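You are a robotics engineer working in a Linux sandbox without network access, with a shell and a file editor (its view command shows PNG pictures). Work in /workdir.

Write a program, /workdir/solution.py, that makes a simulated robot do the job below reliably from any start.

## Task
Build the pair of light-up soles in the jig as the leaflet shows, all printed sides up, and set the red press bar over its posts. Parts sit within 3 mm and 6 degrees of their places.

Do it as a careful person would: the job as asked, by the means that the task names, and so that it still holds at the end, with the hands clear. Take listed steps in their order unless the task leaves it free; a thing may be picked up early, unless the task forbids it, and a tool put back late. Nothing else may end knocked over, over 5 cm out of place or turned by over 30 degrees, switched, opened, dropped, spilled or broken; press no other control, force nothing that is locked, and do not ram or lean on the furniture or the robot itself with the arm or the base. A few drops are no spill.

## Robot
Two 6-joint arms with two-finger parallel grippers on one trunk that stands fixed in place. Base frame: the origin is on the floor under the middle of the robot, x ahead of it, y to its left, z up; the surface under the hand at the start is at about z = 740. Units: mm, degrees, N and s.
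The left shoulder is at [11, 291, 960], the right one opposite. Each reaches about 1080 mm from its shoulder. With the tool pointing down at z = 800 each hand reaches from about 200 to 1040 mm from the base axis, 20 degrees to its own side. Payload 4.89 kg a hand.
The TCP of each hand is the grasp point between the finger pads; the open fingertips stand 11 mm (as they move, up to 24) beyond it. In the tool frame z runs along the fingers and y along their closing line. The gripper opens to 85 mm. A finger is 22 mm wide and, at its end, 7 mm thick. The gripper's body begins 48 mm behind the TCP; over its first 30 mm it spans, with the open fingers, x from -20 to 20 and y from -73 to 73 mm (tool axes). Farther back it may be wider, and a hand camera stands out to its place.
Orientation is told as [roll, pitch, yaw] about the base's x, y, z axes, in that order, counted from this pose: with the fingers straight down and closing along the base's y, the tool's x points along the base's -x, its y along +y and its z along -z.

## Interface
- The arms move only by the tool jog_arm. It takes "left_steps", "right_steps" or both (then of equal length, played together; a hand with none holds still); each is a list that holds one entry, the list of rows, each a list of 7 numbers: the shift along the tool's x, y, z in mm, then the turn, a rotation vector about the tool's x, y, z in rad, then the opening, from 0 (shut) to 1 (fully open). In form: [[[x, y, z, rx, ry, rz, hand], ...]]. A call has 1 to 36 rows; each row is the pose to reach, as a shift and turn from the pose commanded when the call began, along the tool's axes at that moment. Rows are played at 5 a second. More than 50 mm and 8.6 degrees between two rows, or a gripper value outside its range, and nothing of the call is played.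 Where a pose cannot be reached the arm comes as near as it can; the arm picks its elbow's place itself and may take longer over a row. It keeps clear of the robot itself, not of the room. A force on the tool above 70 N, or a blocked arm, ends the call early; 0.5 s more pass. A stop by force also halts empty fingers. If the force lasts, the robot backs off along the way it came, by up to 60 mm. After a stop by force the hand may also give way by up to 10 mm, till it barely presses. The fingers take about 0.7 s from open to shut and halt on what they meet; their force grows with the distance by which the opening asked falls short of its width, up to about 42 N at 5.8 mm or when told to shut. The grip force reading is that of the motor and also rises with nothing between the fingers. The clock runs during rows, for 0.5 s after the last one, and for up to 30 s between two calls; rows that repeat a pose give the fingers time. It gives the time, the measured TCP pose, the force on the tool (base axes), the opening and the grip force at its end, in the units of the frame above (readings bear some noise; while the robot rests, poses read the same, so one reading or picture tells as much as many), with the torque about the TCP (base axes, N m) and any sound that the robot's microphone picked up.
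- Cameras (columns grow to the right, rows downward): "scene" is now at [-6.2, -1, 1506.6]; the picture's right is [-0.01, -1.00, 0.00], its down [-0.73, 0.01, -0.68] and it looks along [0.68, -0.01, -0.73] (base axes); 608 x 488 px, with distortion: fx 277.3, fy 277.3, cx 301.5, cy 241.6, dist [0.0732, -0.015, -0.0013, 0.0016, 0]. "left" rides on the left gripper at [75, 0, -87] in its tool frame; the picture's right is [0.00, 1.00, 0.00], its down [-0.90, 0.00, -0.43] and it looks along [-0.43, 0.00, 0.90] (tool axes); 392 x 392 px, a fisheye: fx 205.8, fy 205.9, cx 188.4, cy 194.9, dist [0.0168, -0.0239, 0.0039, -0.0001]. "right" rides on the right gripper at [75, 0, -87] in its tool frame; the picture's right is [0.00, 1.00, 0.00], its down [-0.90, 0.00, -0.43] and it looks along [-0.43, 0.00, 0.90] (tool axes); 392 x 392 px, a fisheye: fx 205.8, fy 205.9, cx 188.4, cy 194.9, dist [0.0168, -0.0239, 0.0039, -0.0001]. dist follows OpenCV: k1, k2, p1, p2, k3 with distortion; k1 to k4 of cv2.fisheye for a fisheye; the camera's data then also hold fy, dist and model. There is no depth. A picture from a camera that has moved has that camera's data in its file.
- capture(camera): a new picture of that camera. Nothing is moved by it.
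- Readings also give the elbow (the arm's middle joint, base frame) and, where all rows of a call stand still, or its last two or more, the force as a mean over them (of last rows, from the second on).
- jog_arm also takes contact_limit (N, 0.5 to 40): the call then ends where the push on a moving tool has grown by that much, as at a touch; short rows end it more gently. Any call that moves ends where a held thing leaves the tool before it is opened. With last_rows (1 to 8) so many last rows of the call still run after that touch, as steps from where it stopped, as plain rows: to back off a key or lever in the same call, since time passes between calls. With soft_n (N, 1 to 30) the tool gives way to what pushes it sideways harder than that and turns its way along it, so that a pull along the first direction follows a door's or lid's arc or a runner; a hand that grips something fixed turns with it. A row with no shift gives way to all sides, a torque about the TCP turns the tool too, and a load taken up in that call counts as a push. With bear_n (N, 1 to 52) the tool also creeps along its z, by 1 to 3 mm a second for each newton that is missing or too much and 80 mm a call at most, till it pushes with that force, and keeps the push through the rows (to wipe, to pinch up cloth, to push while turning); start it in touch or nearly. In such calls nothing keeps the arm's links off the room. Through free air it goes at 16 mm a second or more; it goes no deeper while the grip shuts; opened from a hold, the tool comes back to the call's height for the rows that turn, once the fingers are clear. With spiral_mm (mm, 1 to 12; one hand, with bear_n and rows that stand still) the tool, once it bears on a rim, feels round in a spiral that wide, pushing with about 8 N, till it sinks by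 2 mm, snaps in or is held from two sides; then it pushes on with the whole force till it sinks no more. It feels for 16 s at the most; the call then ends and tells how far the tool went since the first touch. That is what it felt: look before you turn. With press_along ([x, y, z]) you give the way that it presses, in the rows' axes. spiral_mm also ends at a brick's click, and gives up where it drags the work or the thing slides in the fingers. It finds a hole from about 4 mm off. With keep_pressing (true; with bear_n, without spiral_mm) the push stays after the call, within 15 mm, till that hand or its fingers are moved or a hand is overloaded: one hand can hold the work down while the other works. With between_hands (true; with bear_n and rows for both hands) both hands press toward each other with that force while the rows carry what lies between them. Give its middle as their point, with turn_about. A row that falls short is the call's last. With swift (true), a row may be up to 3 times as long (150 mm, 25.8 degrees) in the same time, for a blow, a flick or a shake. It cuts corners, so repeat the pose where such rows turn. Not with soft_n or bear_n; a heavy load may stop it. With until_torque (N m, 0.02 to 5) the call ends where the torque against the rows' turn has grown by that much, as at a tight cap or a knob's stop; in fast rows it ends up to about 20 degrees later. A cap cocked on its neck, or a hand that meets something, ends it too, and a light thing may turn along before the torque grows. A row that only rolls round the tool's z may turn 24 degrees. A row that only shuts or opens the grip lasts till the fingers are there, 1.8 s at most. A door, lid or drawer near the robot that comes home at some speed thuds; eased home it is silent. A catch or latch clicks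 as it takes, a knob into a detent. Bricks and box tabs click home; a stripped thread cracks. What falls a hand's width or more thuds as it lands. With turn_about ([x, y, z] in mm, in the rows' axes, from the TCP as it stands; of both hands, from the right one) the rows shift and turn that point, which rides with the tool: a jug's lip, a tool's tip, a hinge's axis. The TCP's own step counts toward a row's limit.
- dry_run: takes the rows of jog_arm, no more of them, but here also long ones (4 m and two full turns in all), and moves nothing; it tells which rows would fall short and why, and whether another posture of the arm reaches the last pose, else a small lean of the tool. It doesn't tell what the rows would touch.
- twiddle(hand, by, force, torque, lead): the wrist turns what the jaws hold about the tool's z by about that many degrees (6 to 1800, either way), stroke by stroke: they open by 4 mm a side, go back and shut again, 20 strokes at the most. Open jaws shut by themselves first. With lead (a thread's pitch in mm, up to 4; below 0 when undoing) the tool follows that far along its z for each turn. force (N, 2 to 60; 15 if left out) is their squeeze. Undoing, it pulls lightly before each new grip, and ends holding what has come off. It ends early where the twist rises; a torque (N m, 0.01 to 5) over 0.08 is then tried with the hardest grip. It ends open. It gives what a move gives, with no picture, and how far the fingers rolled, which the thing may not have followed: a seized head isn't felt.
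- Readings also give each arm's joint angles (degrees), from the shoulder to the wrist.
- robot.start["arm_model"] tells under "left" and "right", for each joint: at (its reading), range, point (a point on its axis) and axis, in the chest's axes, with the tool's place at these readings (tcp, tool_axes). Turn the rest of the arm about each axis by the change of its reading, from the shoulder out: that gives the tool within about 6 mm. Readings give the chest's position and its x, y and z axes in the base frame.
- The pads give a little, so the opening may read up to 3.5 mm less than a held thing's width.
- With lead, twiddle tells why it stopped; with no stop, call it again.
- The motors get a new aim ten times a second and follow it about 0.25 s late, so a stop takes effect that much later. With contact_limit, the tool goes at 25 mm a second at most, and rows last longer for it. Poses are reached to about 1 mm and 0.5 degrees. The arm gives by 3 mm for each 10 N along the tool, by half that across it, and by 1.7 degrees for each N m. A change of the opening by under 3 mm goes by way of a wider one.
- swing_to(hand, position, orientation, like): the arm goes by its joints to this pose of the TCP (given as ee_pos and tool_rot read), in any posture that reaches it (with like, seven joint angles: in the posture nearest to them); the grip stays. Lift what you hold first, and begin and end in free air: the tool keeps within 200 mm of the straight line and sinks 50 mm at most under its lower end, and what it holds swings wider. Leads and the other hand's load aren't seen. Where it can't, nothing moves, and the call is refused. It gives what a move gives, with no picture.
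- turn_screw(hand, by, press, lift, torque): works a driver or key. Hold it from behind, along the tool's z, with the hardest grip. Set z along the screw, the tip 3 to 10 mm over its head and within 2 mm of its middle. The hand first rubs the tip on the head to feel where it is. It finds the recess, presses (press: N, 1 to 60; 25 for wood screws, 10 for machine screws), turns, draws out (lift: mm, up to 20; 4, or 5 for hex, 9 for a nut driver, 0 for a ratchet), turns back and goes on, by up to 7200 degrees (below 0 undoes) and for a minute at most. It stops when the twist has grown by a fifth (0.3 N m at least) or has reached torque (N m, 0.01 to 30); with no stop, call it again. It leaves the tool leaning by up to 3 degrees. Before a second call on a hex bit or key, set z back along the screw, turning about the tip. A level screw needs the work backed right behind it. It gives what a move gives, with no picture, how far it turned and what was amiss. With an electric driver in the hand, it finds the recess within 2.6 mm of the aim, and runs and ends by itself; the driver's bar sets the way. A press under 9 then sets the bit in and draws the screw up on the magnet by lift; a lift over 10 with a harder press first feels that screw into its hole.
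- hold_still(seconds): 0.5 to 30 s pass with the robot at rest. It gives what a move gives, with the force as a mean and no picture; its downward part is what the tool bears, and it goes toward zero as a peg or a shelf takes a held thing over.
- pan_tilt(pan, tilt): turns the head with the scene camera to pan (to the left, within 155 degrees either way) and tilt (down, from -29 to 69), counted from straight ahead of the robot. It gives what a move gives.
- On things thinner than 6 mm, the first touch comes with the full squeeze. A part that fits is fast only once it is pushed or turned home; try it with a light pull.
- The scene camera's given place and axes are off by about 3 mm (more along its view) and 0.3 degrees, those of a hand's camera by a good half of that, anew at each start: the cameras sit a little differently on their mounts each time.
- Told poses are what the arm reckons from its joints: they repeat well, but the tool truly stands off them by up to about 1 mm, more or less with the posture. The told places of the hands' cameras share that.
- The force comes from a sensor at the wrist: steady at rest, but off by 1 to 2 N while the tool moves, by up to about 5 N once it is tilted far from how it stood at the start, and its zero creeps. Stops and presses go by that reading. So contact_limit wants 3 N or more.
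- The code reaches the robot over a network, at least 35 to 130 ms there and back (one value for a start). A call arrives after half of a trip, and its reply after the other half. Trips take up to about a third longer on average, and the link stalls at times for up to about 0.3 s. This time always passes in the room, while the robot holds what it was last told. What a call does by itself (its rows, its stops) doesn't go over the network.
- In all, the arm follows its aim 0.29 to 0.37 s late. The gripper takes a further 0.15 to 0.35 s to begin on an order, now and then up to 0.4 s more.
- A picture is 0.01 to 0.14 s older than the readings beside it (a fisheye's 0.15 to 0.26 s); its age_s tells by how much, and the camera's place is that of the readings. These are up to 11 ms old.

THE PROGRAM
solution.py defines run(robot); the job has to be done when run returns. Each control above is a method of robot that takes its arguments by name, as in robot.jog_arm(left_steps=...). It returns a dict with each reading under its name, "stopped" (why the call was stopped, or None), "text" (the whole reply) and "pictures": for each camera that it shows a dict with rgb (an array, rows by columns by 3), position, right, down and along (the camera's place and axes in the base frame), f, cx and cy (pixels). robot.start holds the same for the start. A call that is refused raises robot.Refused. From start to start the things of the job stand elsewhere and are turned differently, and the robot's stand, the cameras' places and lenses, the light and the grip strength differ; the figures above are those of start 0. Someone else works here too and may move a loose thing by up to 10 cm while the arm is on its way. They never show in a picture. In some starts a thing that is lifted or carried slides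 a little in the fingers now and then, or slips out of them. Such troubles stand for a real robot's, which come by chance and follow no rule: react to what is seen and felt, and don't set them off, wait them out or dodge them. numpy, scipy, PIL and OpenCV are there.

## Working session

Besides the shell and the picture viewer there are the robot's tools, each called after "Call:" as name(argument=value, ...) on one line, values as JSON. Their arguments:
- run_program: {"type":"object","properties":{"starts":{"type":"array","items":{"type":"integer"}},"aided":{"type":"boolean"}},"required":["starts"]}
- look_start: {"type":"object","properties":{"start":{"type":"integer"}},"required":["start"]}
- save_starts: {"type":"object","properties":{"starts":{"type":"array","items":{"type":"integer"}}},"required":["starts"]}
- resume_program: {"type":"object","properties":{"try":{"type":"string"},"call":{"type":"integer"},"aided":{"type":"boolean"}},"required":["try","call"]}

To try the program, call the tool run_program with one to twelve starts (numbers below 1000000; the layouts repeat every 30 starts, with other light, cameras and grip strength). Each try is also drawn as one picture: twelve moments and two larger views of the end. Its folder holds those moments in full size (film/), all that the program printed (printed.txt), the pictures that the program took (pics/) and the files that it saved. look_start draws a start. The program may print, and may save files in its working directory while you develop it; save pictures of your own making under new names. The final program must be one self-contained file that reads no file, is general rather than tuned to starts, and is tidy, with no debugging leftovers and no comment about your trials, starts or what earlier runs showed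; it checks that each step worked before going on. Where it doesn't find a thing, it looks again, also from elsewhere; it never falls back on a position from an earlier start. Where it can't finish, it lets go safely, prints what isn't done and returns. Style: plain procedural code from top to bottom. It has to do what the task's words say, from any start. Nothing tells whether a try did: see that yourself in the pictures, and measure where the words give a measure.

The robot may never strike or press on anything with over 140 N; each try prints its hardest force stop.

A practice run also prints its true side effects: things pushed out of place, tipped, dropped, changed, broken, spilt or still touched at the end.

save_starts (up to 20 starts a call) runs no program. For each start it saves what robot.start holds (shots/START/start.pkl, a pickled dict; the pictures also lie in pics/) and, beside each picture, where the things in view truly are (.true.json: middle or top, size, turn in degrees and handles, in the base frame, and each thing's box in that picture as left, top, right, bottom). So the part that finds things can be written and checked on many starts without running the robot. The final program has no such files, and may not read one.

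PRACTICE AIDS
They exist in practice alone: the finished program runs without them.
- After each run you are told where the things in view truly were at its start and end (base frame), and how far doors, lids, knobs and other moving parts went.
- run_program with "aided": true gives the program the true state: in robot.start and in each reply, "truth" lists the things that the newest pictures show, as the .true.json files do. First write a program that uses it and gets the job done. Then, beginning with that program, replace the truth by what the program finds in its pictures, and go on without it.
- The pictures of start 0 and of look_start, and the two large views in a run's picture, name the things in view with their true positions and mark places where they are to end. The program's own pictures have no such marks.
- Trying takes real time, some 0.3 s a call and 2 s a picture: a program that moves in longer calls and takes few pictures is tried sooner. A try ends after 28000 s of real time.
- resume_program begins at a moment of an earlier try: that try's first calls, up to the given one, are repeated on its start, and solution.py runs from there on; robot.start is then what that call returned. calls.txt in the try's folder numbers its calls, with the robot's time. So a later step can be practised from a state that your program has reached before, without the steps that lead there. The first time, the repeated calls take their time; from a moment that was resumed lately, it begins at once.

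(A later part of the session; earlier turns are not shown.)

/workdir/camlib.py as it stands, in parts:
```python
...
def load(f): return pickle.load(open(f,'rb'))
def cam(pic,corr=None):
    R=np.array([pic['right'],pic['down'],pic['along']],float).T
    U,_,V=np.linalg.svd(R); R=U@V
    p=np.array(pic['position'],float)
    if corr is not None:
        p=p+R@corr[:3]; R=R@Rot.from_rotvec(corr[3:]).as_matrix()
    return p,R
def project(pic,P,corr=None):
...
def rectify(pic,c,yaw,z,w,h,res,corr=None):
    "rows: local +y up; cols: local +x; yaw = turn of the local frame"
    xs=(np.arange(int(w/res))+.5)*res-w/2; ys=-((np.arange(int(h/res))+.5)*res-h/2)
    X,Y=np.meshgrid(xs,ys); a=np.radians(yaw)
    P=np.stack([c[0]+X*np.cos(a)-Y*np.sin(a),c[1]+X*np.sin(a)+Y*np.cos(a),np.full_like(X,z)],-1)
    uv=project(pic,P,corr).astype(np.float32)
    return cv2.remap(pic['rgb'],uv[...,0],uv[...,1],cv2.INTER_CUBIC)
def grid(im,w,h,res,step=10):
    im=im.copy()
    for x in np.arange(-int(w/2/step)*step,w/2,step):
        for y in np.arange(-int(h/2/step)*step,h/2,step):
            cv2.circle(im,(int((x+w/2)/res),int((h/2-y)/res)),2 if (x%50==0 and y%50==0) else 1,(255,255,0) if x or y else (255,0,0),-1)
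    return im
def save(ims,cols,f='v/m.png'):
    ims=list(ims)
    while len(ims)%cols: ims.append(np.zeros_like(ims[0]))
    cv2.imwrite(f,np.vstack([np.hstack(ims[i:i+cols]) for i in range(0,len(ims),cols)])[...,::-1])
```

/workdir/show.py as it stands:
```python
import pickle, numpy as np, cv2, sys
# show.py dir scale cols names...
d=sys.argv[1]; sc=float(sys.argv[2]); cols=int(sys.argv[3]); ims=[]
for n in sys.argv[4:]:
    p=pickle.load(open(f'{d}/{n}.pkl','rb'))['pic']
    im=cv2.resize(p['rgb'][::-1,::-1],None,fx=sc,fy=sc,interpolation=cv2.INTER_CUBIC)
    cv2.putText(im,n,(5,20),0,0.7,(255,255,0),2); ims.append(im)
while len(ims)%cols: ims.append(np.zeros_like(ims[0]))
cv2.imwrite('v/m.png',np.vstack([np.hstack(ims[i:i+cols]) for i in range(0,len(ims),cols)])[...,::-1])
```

Call:
run_program(starts=[0])

```text
start 0: the program ran to its end; ended at 326 s after 196 calls; force stops 0; side effects: none; picture: runs/005_start0/film.png
truly, at the start (base frame, mm): left outsole middle [746.0, -147.0, 749.0], turned -100.0 degrees; light module middle [838.0, 73.0, 746.0], turned 161.0 degrees; arch support middle [765.0, -350.0, 746.0], turned -150.0 degrees; toe cushion middle [782.0, -6.0, 746.0], turned -85.0 degrees; left midsole middle [574.0, 403.0, 759.0], turned -109.0 degrees; left insole middle [639.0, -348.0, 758.0], turned -95.0 degrees; right outsole middle [767.0, 232.0, 749.0], turned -112.0 degrees; light module middle [769.0, 394.0, 746.0], turned -139.0 degrees; arch support middle [927.0, -232.0, 746.0], turned 124.0 degrees; toe cushion middle [942.0, -307.0, 746.0], turned -72.0 degrees; right midsole middle [644.0, -255.0, 759.0], turned -92.0 degrees; right insole middle [602.0, 492.0, 758.0], turned -106.0 degrees; press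 bar middle [699.0, -503.0, 752.0], turned -34.0 degrees; wooden rest middle [639.0, -301.0, 748.0], turned -93.0 degrees
truly, at the end (base frame, mm): left outsole middle [746.0, -147.0, 749.0], turned -100.0 degrees; light module middle [838.0, 73.0, 746.0], turned 161.0 degrees; arch support middle [765.0, -350.0, 746.0], turned -150.0 degrees; toe cushion middle [782.0, -6.0, 746.0], turned -85.0 degrees; left midsole middle [574.0, 403.0, 759.0], turned -109.0 degrees; left insole middle [639.0, -348.0, 758.0], turned -95.0 degrees; right outsole middle [767.0, 232.0, 749.0], turned -112.0 degrees; light module middle [769.0, 394.0, 746.0], turned -139.0 degrees; arch support middle [927.0, -232.0, 746.0], turned 124.0 degrees; toe cushion middle [942.0, -307.0, 746.0], turned -72.0 degrees; right midsole middle [644.0, -255.0, 759.0], turned -92.0 degrees; right insole middle [602.0, 492.0, 758.0], turned -106.0 degrees; press bar middle [699.0, -503.0, 752.0], turned -34.0 degrees; wooden rest middle [639.0, -301.0, 748.0], turned -93.0 degrees; wooden rest middle [585.0, 448.0, 748.0], turned -108.0 degrees
L_jig6 short
L_jig7 short
L_jig8 short
L_jig9 short
L_jig10 short
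L_jig11 short
L_jig12 short
probe table -0.1 [0.0, -0.2, 1.1]
probe jigtop 12.9 [-0.1, 0.0, 1.0]
probe cavity 7.8 [0.3, 0.1, 1.3]
probe outfloor 12.2 [-0.2, 0.2, 1.5]
probe toepocket 3.5 [0.5, 0.1, 0.4]
probe rim 18.8 [0.4, -0.2, 0.8]
probe insole 20.4 [0.2, 0.1, 0.7]
probe midsole 22.9 [0.1, -0.1, 0.8]
probe light 11.3 [0.3, -0.1, 1.1]
R_jig6 short
R_jig7 short
R_outL0 short
R_outL1 short
probe bar 24.5 [-0.4, 0.2, 0.6]
probe table 0.4 [-0.2, 1.2, -0.3]
```

```bash
cd /workdir; D=$(ls -d runs/* | tail -1); echo $D; python3 show.py $D 1.6 3 leaf0 leaf1 leaf2 leaf5 leaf4 leaf3
```

```text
runs/005_start0
```

View /workdir/v/m.png

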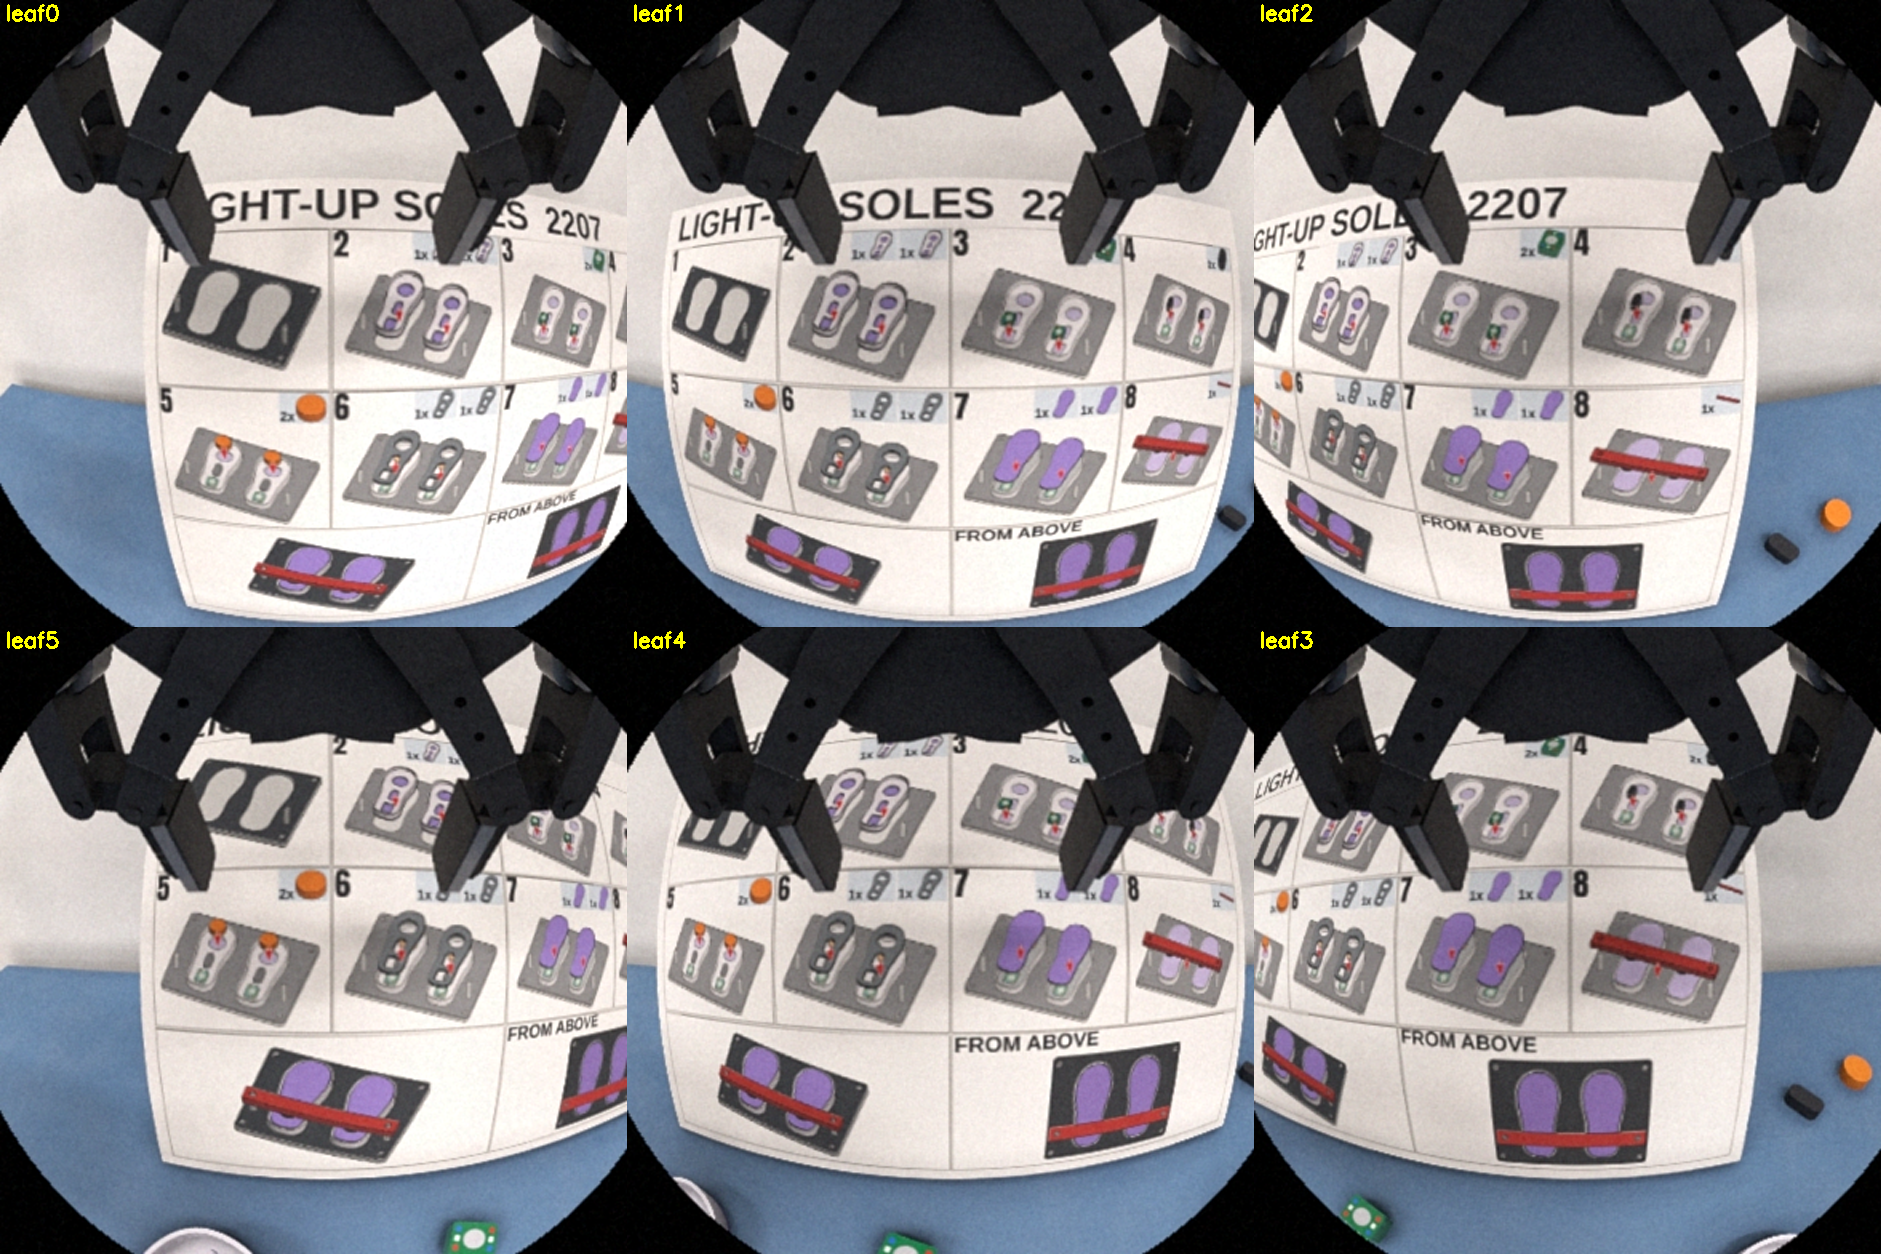

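```bash
cd /workdir; python3 - <<'E'
from camlib import *
for n in ['L_jig5','L_jig6','L_jig7','L_jig8','L_jig9','L_jig10','L_jig12','L_outR0','R_jig6','R_jig7','R_outL0','R_outL1']:
    d=load(f'runs/005_start0/{n}.pkl'); h=d['hand']; r=d['r']
    print(n,r[h+'_ee_pos'],r[h+'_tool_rot'],r[h+'_joint angles'],[l[:230] for l in r['text'].split('\n') if 'reach' in l])
E
```

```text
L_jig5 [611.7, -2.9, 873.0] [0.1, 0.1, -135.0] [26.4, 34.6, 0.0, 85.2, 119.9, 90.1, -108.6] []
L_jig6 [648.7, 33.4, 872.2] [0.1, -0.1, 162.5] [22.3, 35.8, 0.0, 83.2, 119.0, 89.8, -175.3] ['left hand out of reach, approached as far as the arm can: row 9 (row 9: joint 6 at its end (1 is at the shoulder); short by 7.0 mm and 8.0 degrees)']
L_jig7 [648.7, 33.3, 872.2] [-0.3, -0.2, 162.0] [22.4, 35.9, 0.0, 82.9, 118.6, 90.3, -175.5] ['left hand out of reach, approached as far as the arm can: row 1 (row 1: joint 6 at its end (1 is at the shoulder); short by 10.0 mm and 7.0 degrees)']
L_jig8 [648.7, 33.3, 872.3] [-0.3, -0.2, 162.0] [22.4, 35.9, 0.0, 82.9, 118.6, 90.3, -175.5] ['left hand out of reach, approached as far as the arm can: row 1 (row 1: joint 6 at its end (1 is at the shoulder); short by 5.0 mm and 7.0 degrees)']
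L_jig9 [648.6, 32.3, 872.4] [-0.3, -0.2, 162.0] [22.5, 36.0, 0.0, 82.8, 118.6, 90.3, -175.5] ['left hand out of reach, approached as far as the arm can: row 1 (row 1: joint 6 at its end (1 is at the shoulder); short by 6.0 mm and 8.0 degrees)']
L_jig10 [648.6, 31.3, 872.2] [-0.3, -0.2, 162.0] [22.6, 36.1, 0.0, 82.7, 118.5, 90.3, -175.4] ['left hand out of reach, approached as far as the arm can: row 1 (row 1: joint 6 at its end (1 is at the shoulder); short by 4.0 mm and 8.0 degrees)']
L_jig12 [647.6, 30.3, 872.5] [-1.0, 0.1, 162.0] [22.9, 36.0, 0.0, 82.9, 118.9, 91.0, -175.0] ['left hand out of reach, approached as far as the arm can: row 1 (row 1: joint 6 at its end (1 is at the shoulder); short by 4.0 mm and 8.0 degrees)']
L_outR0 [838.3, 205.4, 827.2] [-0.1, 0.0, -20.4] [5.8, 52.0, 0.0, 60.8, 112.7, 89.9, -14.6] []
R_jig6 [652.8, 63.1, 872.3] [0.6, 0.2, -155.2] [29.3, 43.5, 0.0, 69.7, 113.3, 90.6, -175.5] ['right hand out of reach, approached as far as the arm can: row 10 (row 10: joint 6 at its end (1 is at the shoulder); short by 8.0 mm and 9.0 degrees)']
R_jig7 [652.7, 63.2, 872.4] [0.6, 0.2, -155.3] [29.3, 43.4, 0.0, 69.7, 113.3, 90.6, -175.4] ['right hand out of reach, approached as far as the arm can: row 1 (row 1: joint 6 at its end (1 is at the shoulder); short by 10.0 mm and 7.0 degrees)']
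R_outL0 [652.7, 63.2, 872.4] [0.6, 0.2, -155.3] [29.3, 43.4, 0.0, 69.7, 113.3, 90.6, -175.4] ['right hand out of reach, approached as far as the arm can: row 1 (row 1: joint 6 at its end (1 is at the shoulder); short by 14.0 mm and 8.0 degrees)']
R_outL1 [652.4, 64.0, 872.6] [0.6, 0.2, -155.3] [29.3, 43.5, 0.0, 69.6, 113.2, 90.6, -175.4] ['right hand out of reach, approached as far as the arm can: row 1 (row 1: joint 6 at its end (1 is at the shoulder); short by 13.0 mm and 8.0 degrees)']
```

```bash
cd /workdir; python3 - <<'E'
from camlib import *
D='runs/005_start0/'
ims=[]
for n,c,y,z in [('L_outR0',(767,232),-112,749),('L_outR1',(767,232),-112,749),('L_outR2',(767,232),-112,749),('L_outR3',(767,232),-112,749),('R_outL2',(746,-147),-100,749)]:
    p=load(D+n+'.pkl')['pic']
    ims.append(grid(rectify(p,c,y,z,90,190,0.25),90,190,0.25))
for n,c,y,z in [('L_midL0',(574,403),-109,763),('L_midL2',(574,403),-109,763),('R_midR0',(644,-255),-92,763),('L_insR0',(602,492),-106,760.4),('R_insL2',(639,-348),-95,760.4)]:
    p=load(D+n+'.pkl')['pic']
    ims.append(grid(rectify(p,c,y,z,90,190,0.25),90,190,0.25))
save(ims,5)
E
```

```text
(no output)
```

View /workdir/v/m.png

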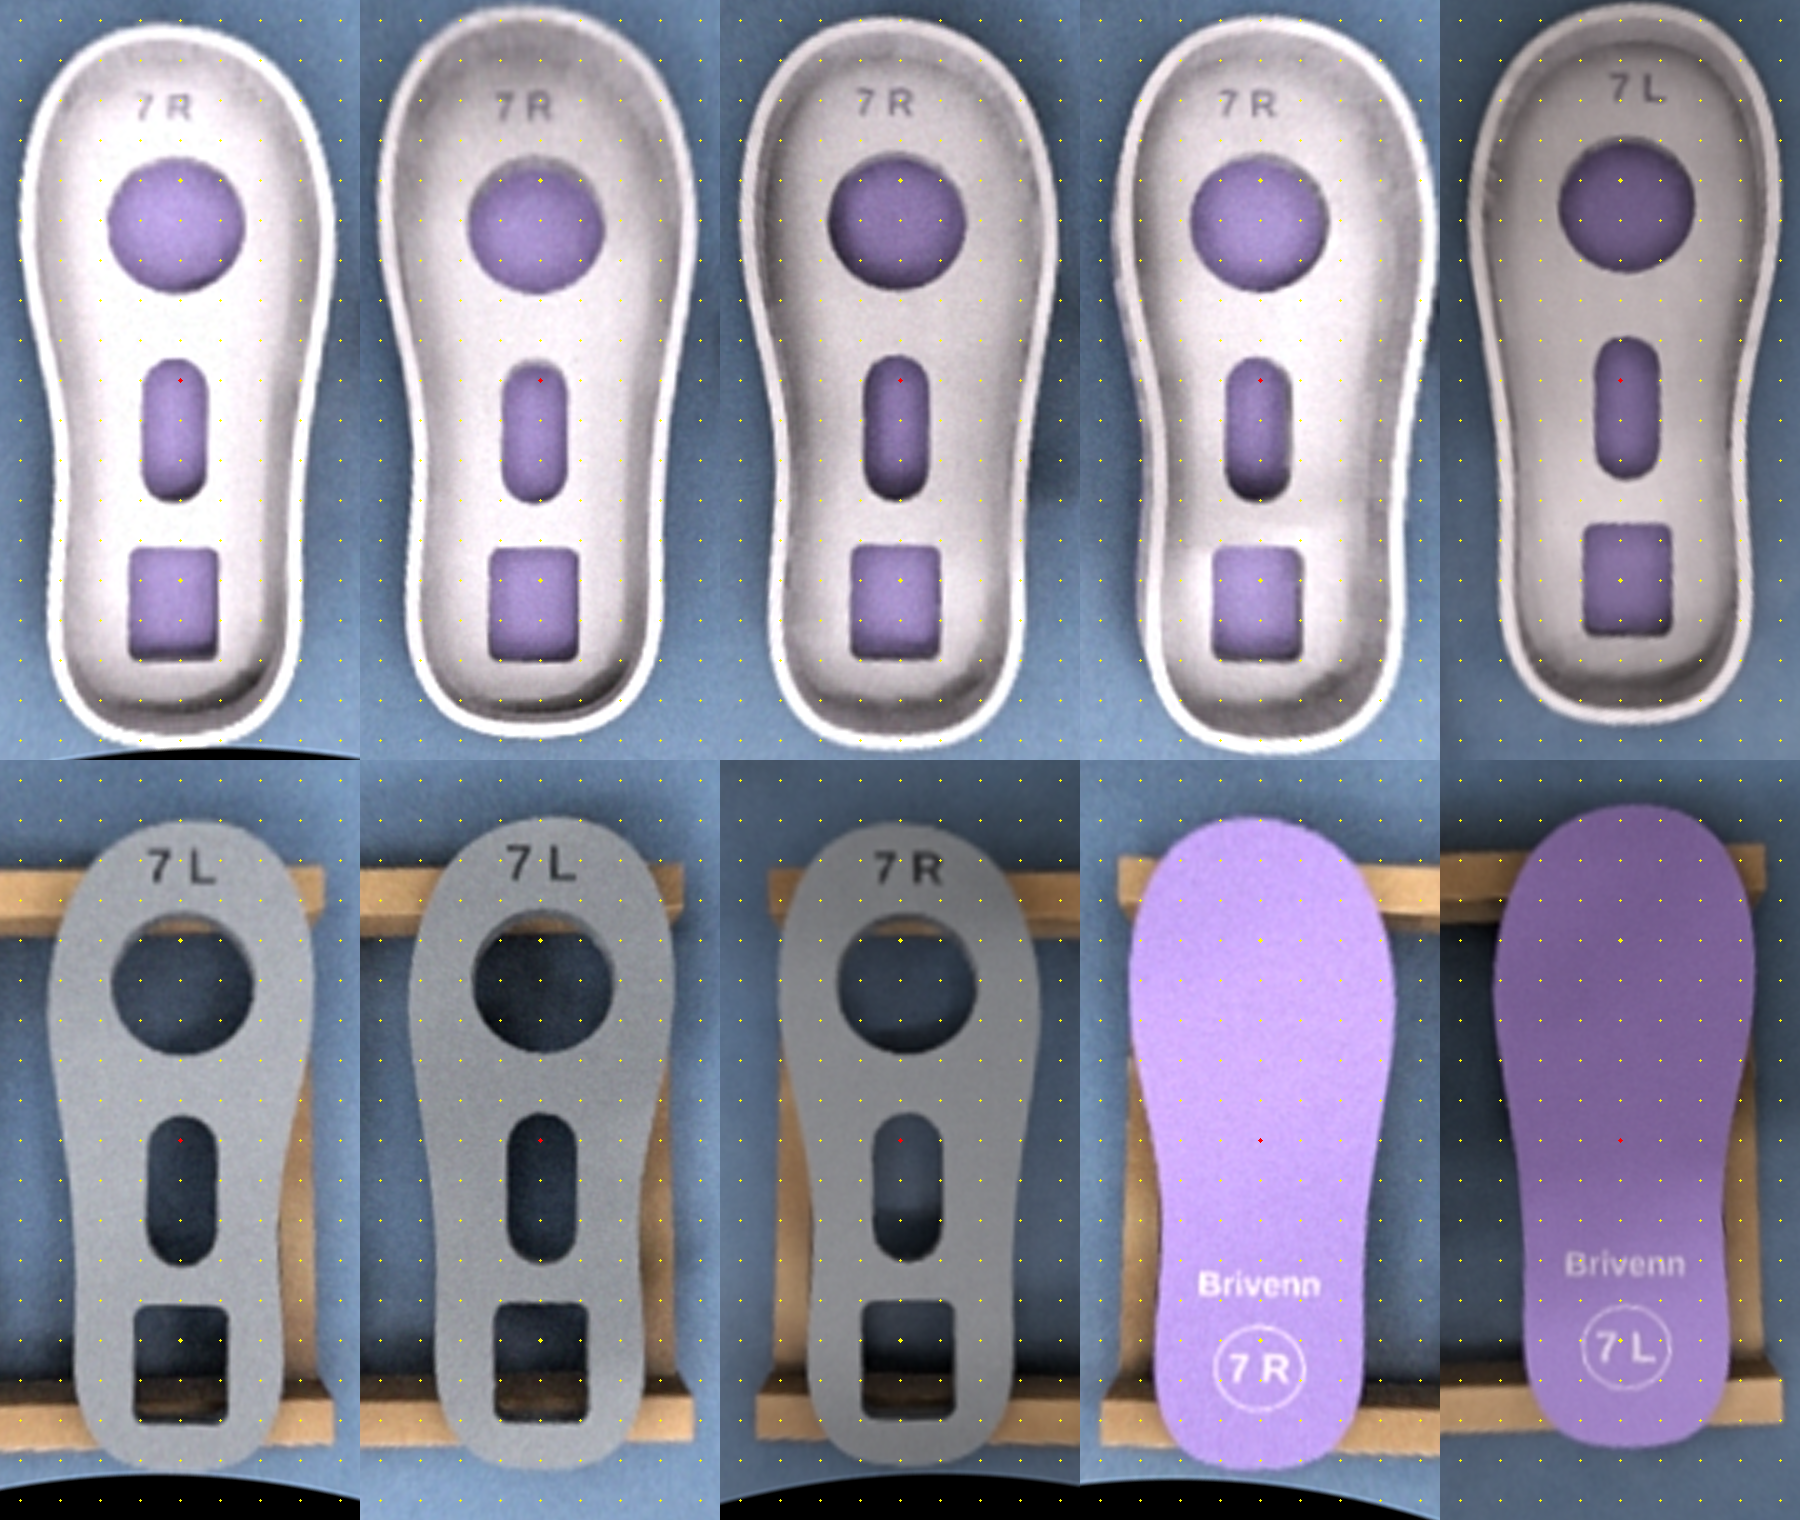

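```bash
cd /workdir; cat > modelfit.py <<'E'
from camlib import *
from scipy.interpolate import CubicSpline
from scipy.optimize import least_squares
from scipy.ndimage import map_coordinates, gaussian_filter1d
import glob, sys
D='runs/005_start0/'
R0=np.diag([-1.,1.,-1.])
def rot(r,p,y): return Rot.from_euler('xyz',[r,p,y],degrees=True).as_matrix()@R0
def gmask(d):
    h=d['hand']; r=d['r']; p=np.array(r[h+'_ee_pos']); R=rot(*r[h+'_tool_rot']); g=r[h+'_finger_gap']/2
    tip=np.interp(2*g,[0,9,21,34.5,47,59,72.4,85.2],[23.6,23.9,23.7,22.8,21,18.6,15.1,10.5])
    m=np.ones((392,392),np.uint8)
    boxes=[(-38,38,-42,42,-90,-48)]
    for s in (1,-1): boxes+=[(-12,12,s*(g-1),s*(g+9),tip-40,tip+1),(-20,20,s*(g-6),s*(g+34),tip-62,tip-33),(-20,20,s*5,s*(g+20),-70,tip-50)]
    for b in boxes:
        G=np.stack(np.meshgrid(np.linspace(*b[:2],4),np.linspace(*b[2:4],4),np.linspace(*b[4:],4)),-1).reshape(-1,3)
        cv2.fillConvexPoly(m,cv2.convexHull(project(d['pic'],p+G@R.T).astype(np.int32)),0)
    yy,xx=np.mgrid[:392,:392]; m[np.hypot(xx-d['pic']['cx'],yy-d['pic']['cy'])>208]=0
    return cv2.erode(m,np.ones((7,7),np.uint8),borderValue=0)
# left sole, toe along +x, +y to the left
base0=np.array([(80,-2),(77,10),(70,20),(60,27),(48,31.5),(35,32.5),(20,31),(5,28.5),(-10,26.5),(-25,25.5),(-40,26),(-55,26),(-66,24),(-74,18.5),(-78.5,10),(-80,0),(-78.5,-10),(-74,-18.5),(-66,-24),(-55,-26),(-40,-25.5),(-25,-24.5),(-10,-25),(5,-28),(20,-31),(35,-32.5),(48,-32),(60,-29),(70,-23),(77,-14)],float)
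def spl(C,n):
    C=np.vstack([C,C[:1]]); t=np.r_[0,np.cumsum(np.linalg.norm(np.diff(np.vstack([base0,base0[:1]]),axis=0),axis=1))]
    s=CubicSpline(t,C,bc_type='periodic'); u=t[:-1] if n is None else np.linspace(0,t[-1],n,endpoint=False)
    T=s(u,1); T/=np.linalg.norm(T,axis=1)[:,None]
    return s(u),np.c_[T[:,1],-T[:,0]]
N0=spl(base0,None)[1]
def rrect(cx,cy,a,b,r,n=6):
    P=[];N=[]
    for k,(sx,sy) in enumerate([(1,1),(-1,1),(-1,-1),(1,-1)]):
        an=np.radians(90*k+np.linspace(0,90,n)); nn=np.c_[np.cos(an),np.sin(an)]
        P.append(np.array([cx+sx*(a-r),cy+sy*(b-r)])+r*nn); N.append(nn)
        sx2,sy2=[(1,1),(-1,1),(-1,-1),(1,-1)][(k+1)%4]
        e=np.array([cx+sx2*(a-r),cy+sy2*(b-r)])+r*nn[-1]; f=np.linspace(0,1,n+2)[1:-1,None]
        P.append(P[-1][-1]*(1-f)+e*f); N.append(np.repeat(nn[-1:],n,0))
    return np.vstack(P),np.vstack(N)
X=dict(cL=np.zeros(6),cR=np.zeros(6),d=np.zeros(len(base0)),
 jig=np.array([665,50,0.]),outR=np.array([767,232,-22.]),outL=np.array([746,-147,-10.]),midL=np.array([574,403,-19.]),midR=np.array([644,-255,-2.]),insR=np.array([602,492,-16.]),insL=np.array([639,-348,-5.]),
 light=np.array([769,394,-49.]),arch=np.array([765,-350,-60.]),bar=np.array([699,-503,-34.]),
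 off=np.array([4.7,4,1,0.]),cav=np.array([52.,0,0]),plate=np.array([0,102,132.]),zf=np.array([9.,4,19]),
 hole=np.array([38,0,-12,0,-54,0.]),pk=np.array([17,18,8.2,14,11.2,2]),mh=np.array([17.5,18.7,8.7,14.7,11.7,2]),li=np.array([14,11,2.]),ar=np.array([18,8.]),ba=np.array([126,14,110,5.5]),screw=np.array([87,120,5.]))
def holes(X,q):
    h=X['hole']; return [rrect(h[0],h[1],q[0],q[0],q[0]),rrect(h[2],h[3],q[1],q[2],q[2]),rrect(h[4],h[5],q[3],q[4],q[5])]
def model(X,name):
    B,N=spl(base0+N0*X['d'][:,None],110); L=[]  # (P,N material->air, z wall seen, z else, channel)
    lum=np.array([1,1,1.])/3; pur=np.array([.5,-1,.5]); o=X['off']
    if name=='jig':
        for s in (1,-1):
            a=np.radians(X['cav'][2]); Rr=np.array([[np.cos(a),np.sin(a)],[-np.sin(a),np.cos(a)]])
            L.append((((B+N*o[0])@Rr+[0,X['cav'][0]])*[1,s],-N@Rr*[1,s],8,13,-lum))
        P,M=rrect(X['plate'][0],0,X['plate'][1],X['plate'][2],8,10); k=np.abs(M).max(1)>.999; L.append((P[k],M[k],0,13,np.array([1,0,-1.])))
    elif name[:3]=='out':
        L.append((B+N*o[1],N,np.nan,19,lum)); L.append((B+N*o[2],-N,19,19,lum))
        for P,M in holes(X,X['pk']): L.append((P,-M,np.nan,X['zf'][0],lum)); L.append((P,-M,X['zf'][1],np.nan,-pur))
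    elif name[:3]=='mid':
        L.append((B,N,np.nan,23,None))
        for P,M in holes(X,X['mh']): L.append((P,-M,np.nan,23,lum))
    elif name[:3]=='ins': L.append((B+N*o[3],N,np.nan,20.5,pur))
    elif name=='light': L.append((*rrect(0,0,*X['li']),0,11.7,np.array([0,1,-1.])))
    elif name=='arch': L.append((*rrect(0,0,*X['ar'],X['ar'][1]),0,12,np.array([0,0,-1.])))
    elif name=='bar':
        P,M=rrect(0,0,*X['ba'][:2],1,12); k=np.abs(M).max(1)>.999; L.append((P[k],M[k],np.nan,24,np.array([1,-.5,-.5])))
        for s in (1,-1):
            P,M=rrect(s*X['ba'][2],0,*[X['ba'][3]]*3); L.append((P,-M,24,24,np.array([1,0,0.])))
    m=[1,-1] if name[-1]=='R' else [1,1]
    a=np.radians(X[name][2]); Rr=np.array([[np.cos(a),np.sin(a)],[-np.sin(a),np.cos(a)]])
    return [((P*m)@Rr+X[name][:2],(M*m)@Rr,a_,b_,c) for P,M,a_,b_,c in L]
views=[]
for f in sorted(glob.glob(D+'[LR]_*.pkl')):
    d=load(f); n=f.split('/')[-1][2:-4].rstrip('0123456789')
    if ('reach' in d['r']['text'] and not f.endswith('jig6.pkl')) or 'bar5' in f: continue
    d['name']=n; d['f']=f; d['mask']=gmask(d); d['im']=d['pic']['rgb'].astype(np.float32); views.append(d)
for i,d in enumerate(views): X[f'v{i}']=np.zeros(3)
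def pts(X,i,M):
    d=views[i]; c=X['cL' if d['hand']=='left' else 'cR']*np.array([1,1,1,.01,.01,.01]); cp=d['pic']['position']
    P=[];N=[];C=[]
    for j,(p,n,za,zb,ch) in enumerate(M):
        if 'vis' not in d: d['vis']={}
        if j not in d['vis']: d['vis'][j]=((cp[:2]-p)*n).sum(1)>0
        P.append(np.c_[p,740+np.where(d['vis'][j],za,zb)]); N.append(np.c_[n,0*n[:,0]]); C+= [ch]*len(p)
    P=np.vstack(P)+X[f'v{i}']; N=np.vstack(N)
    return project(d['pic'],P,c),P,N,C,c
def measure(X,L):
    for i,d in enumerate(views):
        d.pop('vis',None); M=model(X,d['name']); uv,P,N,C,c=pts(X,i,M)
        T=np.c_[-N[:,1],N[:,0],N[:,2]]; t=project(d['pic'],P+T*.1,c)-uv; n=np.c_[t[:,1],-t[:,0]]; n/=np.linalg.norm(n,axis=1)[:,None]
        n*=np.sign(((project(d['pic'],P+N*.1,c)-uv)*n).sum(1))[:,None]
        ok=np.isfinite(uv).all(1); uv=np.nan_to_num(uv); n=np.nan_to_num(n)
        ok&=map_coordinates(d['mask'],uv.T[::-1],order=0)>0
        s=np.arange(-L-1,L+1.01,.25); Q=uv[:,None]+s[None,:,None]*n[:,None]
        V=np.stack([map_coordinates(d['im'][...,k],[Q[...,1],Q[...,0]],order=3) for k in range(3)],-1)
        G=-gaussian_filter1d(V,2,axis=1,order=1)*4
        g=np.array([np.linalg.norm(G[k],axis=1)/1.7 if C[k] is None else G[k]@C[k] for k in range(len(G))])
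        j=g[:,4:-4].argmax(1)+4; r=np.arange(len(g)); a,b,e=g[r,j-1],g[r,j],g[r,j+1]
        ok&=(b>=a)&(b>=e)&(b>3)
        off=s[j]+.25*.5*(a-e)/np.minimum(a-2*b+e,-1e-6)
        d['m']=(ok,uv+off[:,None]*n,n)
fixed={'cav':[1,2]}
def solve(X,keys):
    def un(x):
        Y=dict(X);o=0
        for k in keys: Y[k]=x[o:o+len(X[k])];o+=len(X[k])
        return Y
    def f(x):
        Y=un(x); Ms={n:model(Y,n) for n in set(d['name'] for d in views)}; r=[]
        for i,d in enumerate(views):
            ok,q,n=d['m']; r.append(((pts(Y,i,Ms[d['name']])[0]-q)*n).sum(1)[ok]); r.append(Y[f'v{i}']*1.5)
        B=spl(base0+N0*Y['d'][:,None],400)[0]
        r+=[Y['cL']*.1,Y['cR']*.1,(x-x0)*.01,30*(B.max(0)+B.min(0)),30*np.array([Y['hole'][1]-Y['hole'][5]]),Y['cav'][1:]*[30,.1]]
        return np.concatenate(r)
    x0=np.concatenate([X[k] for k in keys])
    s=least_squares(f,x0,loss='cauchy',f_scale=.4,max_nfev=5); print('med',np.median(np.abs(s.fun)),len(s.fun),flush=True)
    return un(s.x)
if __name__=='__main__':
    poses=['cL','cR','jig','outR','outL','midL','midR','insR','insL','light','arch','bar']
    measure(X,4); X=solve(X,poses); measure(X,3); X=solve(X,poses+['d','off','cav','plate','hole','ba'])
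    measure(X,2); X=solve(X,[k for k in X if k[0]!='v']); measure(X,1.5); X=solve(X,list(X))
    pickle.dump(X,open('X.pkl','wb'))
    for k,v in X.items():
        if k[0]!='v': print(k,v)
    print(np.array([X[k] for k in X if k[0]=='v']).std(0))
E
time python3 modelfit.py
```

```text
med 0.64025363648111 8991
med 0.640663565014072 9481
med 0.6006350855055528 9123
med 0.5505556689733193 8871
cL [-1.   -0.98  2.89  0.02  0.24  0.16]
cR [ 1.94  0.74  1.13 -0.65  0.21  0.66]
d [0. 0. 0. 0. 0. 0. 0. 0. 0. 0. 0. 0. 0. 0. 0. 0. 0. 0. 0. 0. 0. 0. 0. 0. 0. 0. 0. 0. 0. 0.]
jig [665.13  49.88  -0.05]
outR [766.34 232.64 -22.69]
outL [ 747.55 -146.72  -10.01]
midL [573.58 402.64 -19.4 ]
midR [ 645.34 -254.76   -2.08]
insR [601.02 491.15 -16.47]
insL [ 640.13 -350.08   -4.47]
light [768.25 394.43 -48.9 ]
arch [ 765.79 -349.88  -59.86]
bar [ 698.45 -503.56  -33.39]
off [4.7 4.  1.  0. ]
cav [52.  0.  0.]
plate [  0. 102. 132.]
zf [ 9.  4. 19.]
hole [ 38.   0. -12.   0. -54.   0.]
pk [17.  18.   8.2 14.  11.2  2. ]
mh [17.5 18.7  8.7 14.7 11.7  2. ]
li [14. 11.  2.]
ar [18.  8.]
ba [126.   14.  110.    5.5]
screw [ 87. 120.   5.]
[0. 0. 0.]
real	0m15.183s
user	0m15.871s
sys	0m0.524s
```

```bash
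cd /workdir; python3 - <<'E'
s=open('modelfit.py').read()
a=s.index("    s=least_squares"); b=s.index("if __name__")
s=s[:a]+'''    x=x0.copy(); r=f(x); J=np.array([(f(x+1e-3*e)-r)/1e-3 for e in np.eye(len(x))]).T
    dx=0*x
    for it in range(15):
        w=1/(1+((r+J@dx)/.35)**2); w[-(16+len(x)+1):]=1
        dx=-np.linalg.solve(J.T@(J*w[:,None])+1e-3*np.eye(len(x)),J.T@(w*r))
    r=f(x+dx); print('med',np.median(np.abs(r)),len(r),flush=True)
    return un(x+dx)
'''+s[b:]
s=s.replace("measure(X,2); X=solve(X,[k for k in X if k[0]!='v']); measure(X,1.5); X=solve(X,list(X))","measure(X,2); X=solve(X,[k for k in X if k[0]!='v'])\n    for _ in range(3): measure(X,1.5); X=solve(X,list(X))")
open('modelfit.py','w').write(s)
E
time python3 modelfit.py
```

```text
med 0.5616021178007218 8991
med 0.21423121508210158 9606
med 0.1977496107164527 9589
med 0.1171966245204102 9754
med 0.1183972201555905 9754
med 0.11823166363019676 9755
cL [-0.4  -0.71  2.2   0.12 -0.06 -0.08]
cR [ 2.77  1.26  0.63 -0.44 -0.08 -0.18]
d [ 0.15  0.71  1.02  0.44 -0.37  0.13  0.45  0.63  0.44  0.18 -0.56 -0.48 -0.4   0.29  0.58  0.16  0.9   1.    0.2  -0.14 -0.28 -0.14 -0.1  -0.5  -0.29  0.04  0.18  0.64  1.31  1.24]
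jig [663.97  49.91  -0.  ]
outR [765.68 232.8  -22.28]
outL [ 747.21 -146.73   -9.81]
midL [572.58 403.15 -19.35]
midR [ 645.09 -254.83   -1.59]
insR [600.88 491.46 -16.37]
insL [ 640.05 -347.63   -4.62]
light [768.21 394.58 -48.5 ]
arch [ 765.92 -350.07  -60.44]
bar [ 699.62 -503.23  -33.58]
off [4.74 3.87 0.59 0.13]
cav [52.54  0.    0.01]
plate [  0.18  99.75 129.49]
zf [ 8.74  4.1  19.  ]
hole [ 39.91  -0.61 -10.89  -0.6  -53.66  -0.61]
pk [17.14 18.04  8.26 13.9  11.22  3.63]
mh [17.76 18.66  8.83 14.52 11.79  4.07]
li [13.93 10.9   3.3 ]
ar [17.79  7.91]
ba [125.58  13.99 111.76   5.52]
screw [ 87. 120.   5.]
[0.52 0.14 0.19]
real	0m24.791s
user	0m26.471s
sys	0m0.340s
```

```bash
cd /workdir; python3 - <<'E'
from camlib import *
X=load('X.pkl'); D='runs/005_start0/'
sc=np.array([1,1,1,.01,.01,.01])
def side(pic,c,corr,w=40,h=70,res=0.15,z0=745):
    cp=pic['position']; d=np.array(c)-cp[:2]; d/=np.linalg.norm(d); t=np.array([d[1],-d[0]])
    u,v=np.meshgrid((np.arange(int(w/res))+.5)*res-w/2,z0+h-(np.arange(int(h/res))+.5)*res)
    P=np.stack([c[0]+u*t[0],c[1]+u*t[1],v],-1); uv=project(pic,P,corr).astype(np.float32)
    im=cv2.remap(pic['rgb'],uv[...,0],uv[...,1],cv2.INTER_CUBIC)
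    for z in range(750,int(z0+h),10):
        for x in range(-15,16,5): cv2.circle(im,(int((x+w/2)/res),int((z0+h-z)/res)),1,(255,255,0) if x else (255,0,0),-1)
    return im
ims=[]
for s in (1,-1):
  for n in ['L_jig0','L_jig1','L_jig2','L_jig3','L_jig4','R_jig3','R_jig4']:
    d=load(D+n+'.pkl'); ims.append(side(d['pic'],(X['jig'][0]-40,X['jig'][1]+112*s),X['c'+n[0]]*sc))
save(ims,7)
d=load(D+'R_bar5.pkl'); cv2.imwrite('v/m1.png',cv2.resize(d['pic']['rgb'][::-1,::-1,::-1][130:280],None,fx=3.5,fy=3.5,interpolation=cv2.INTER_CUBIC))
E
```

```text
(no output)
```

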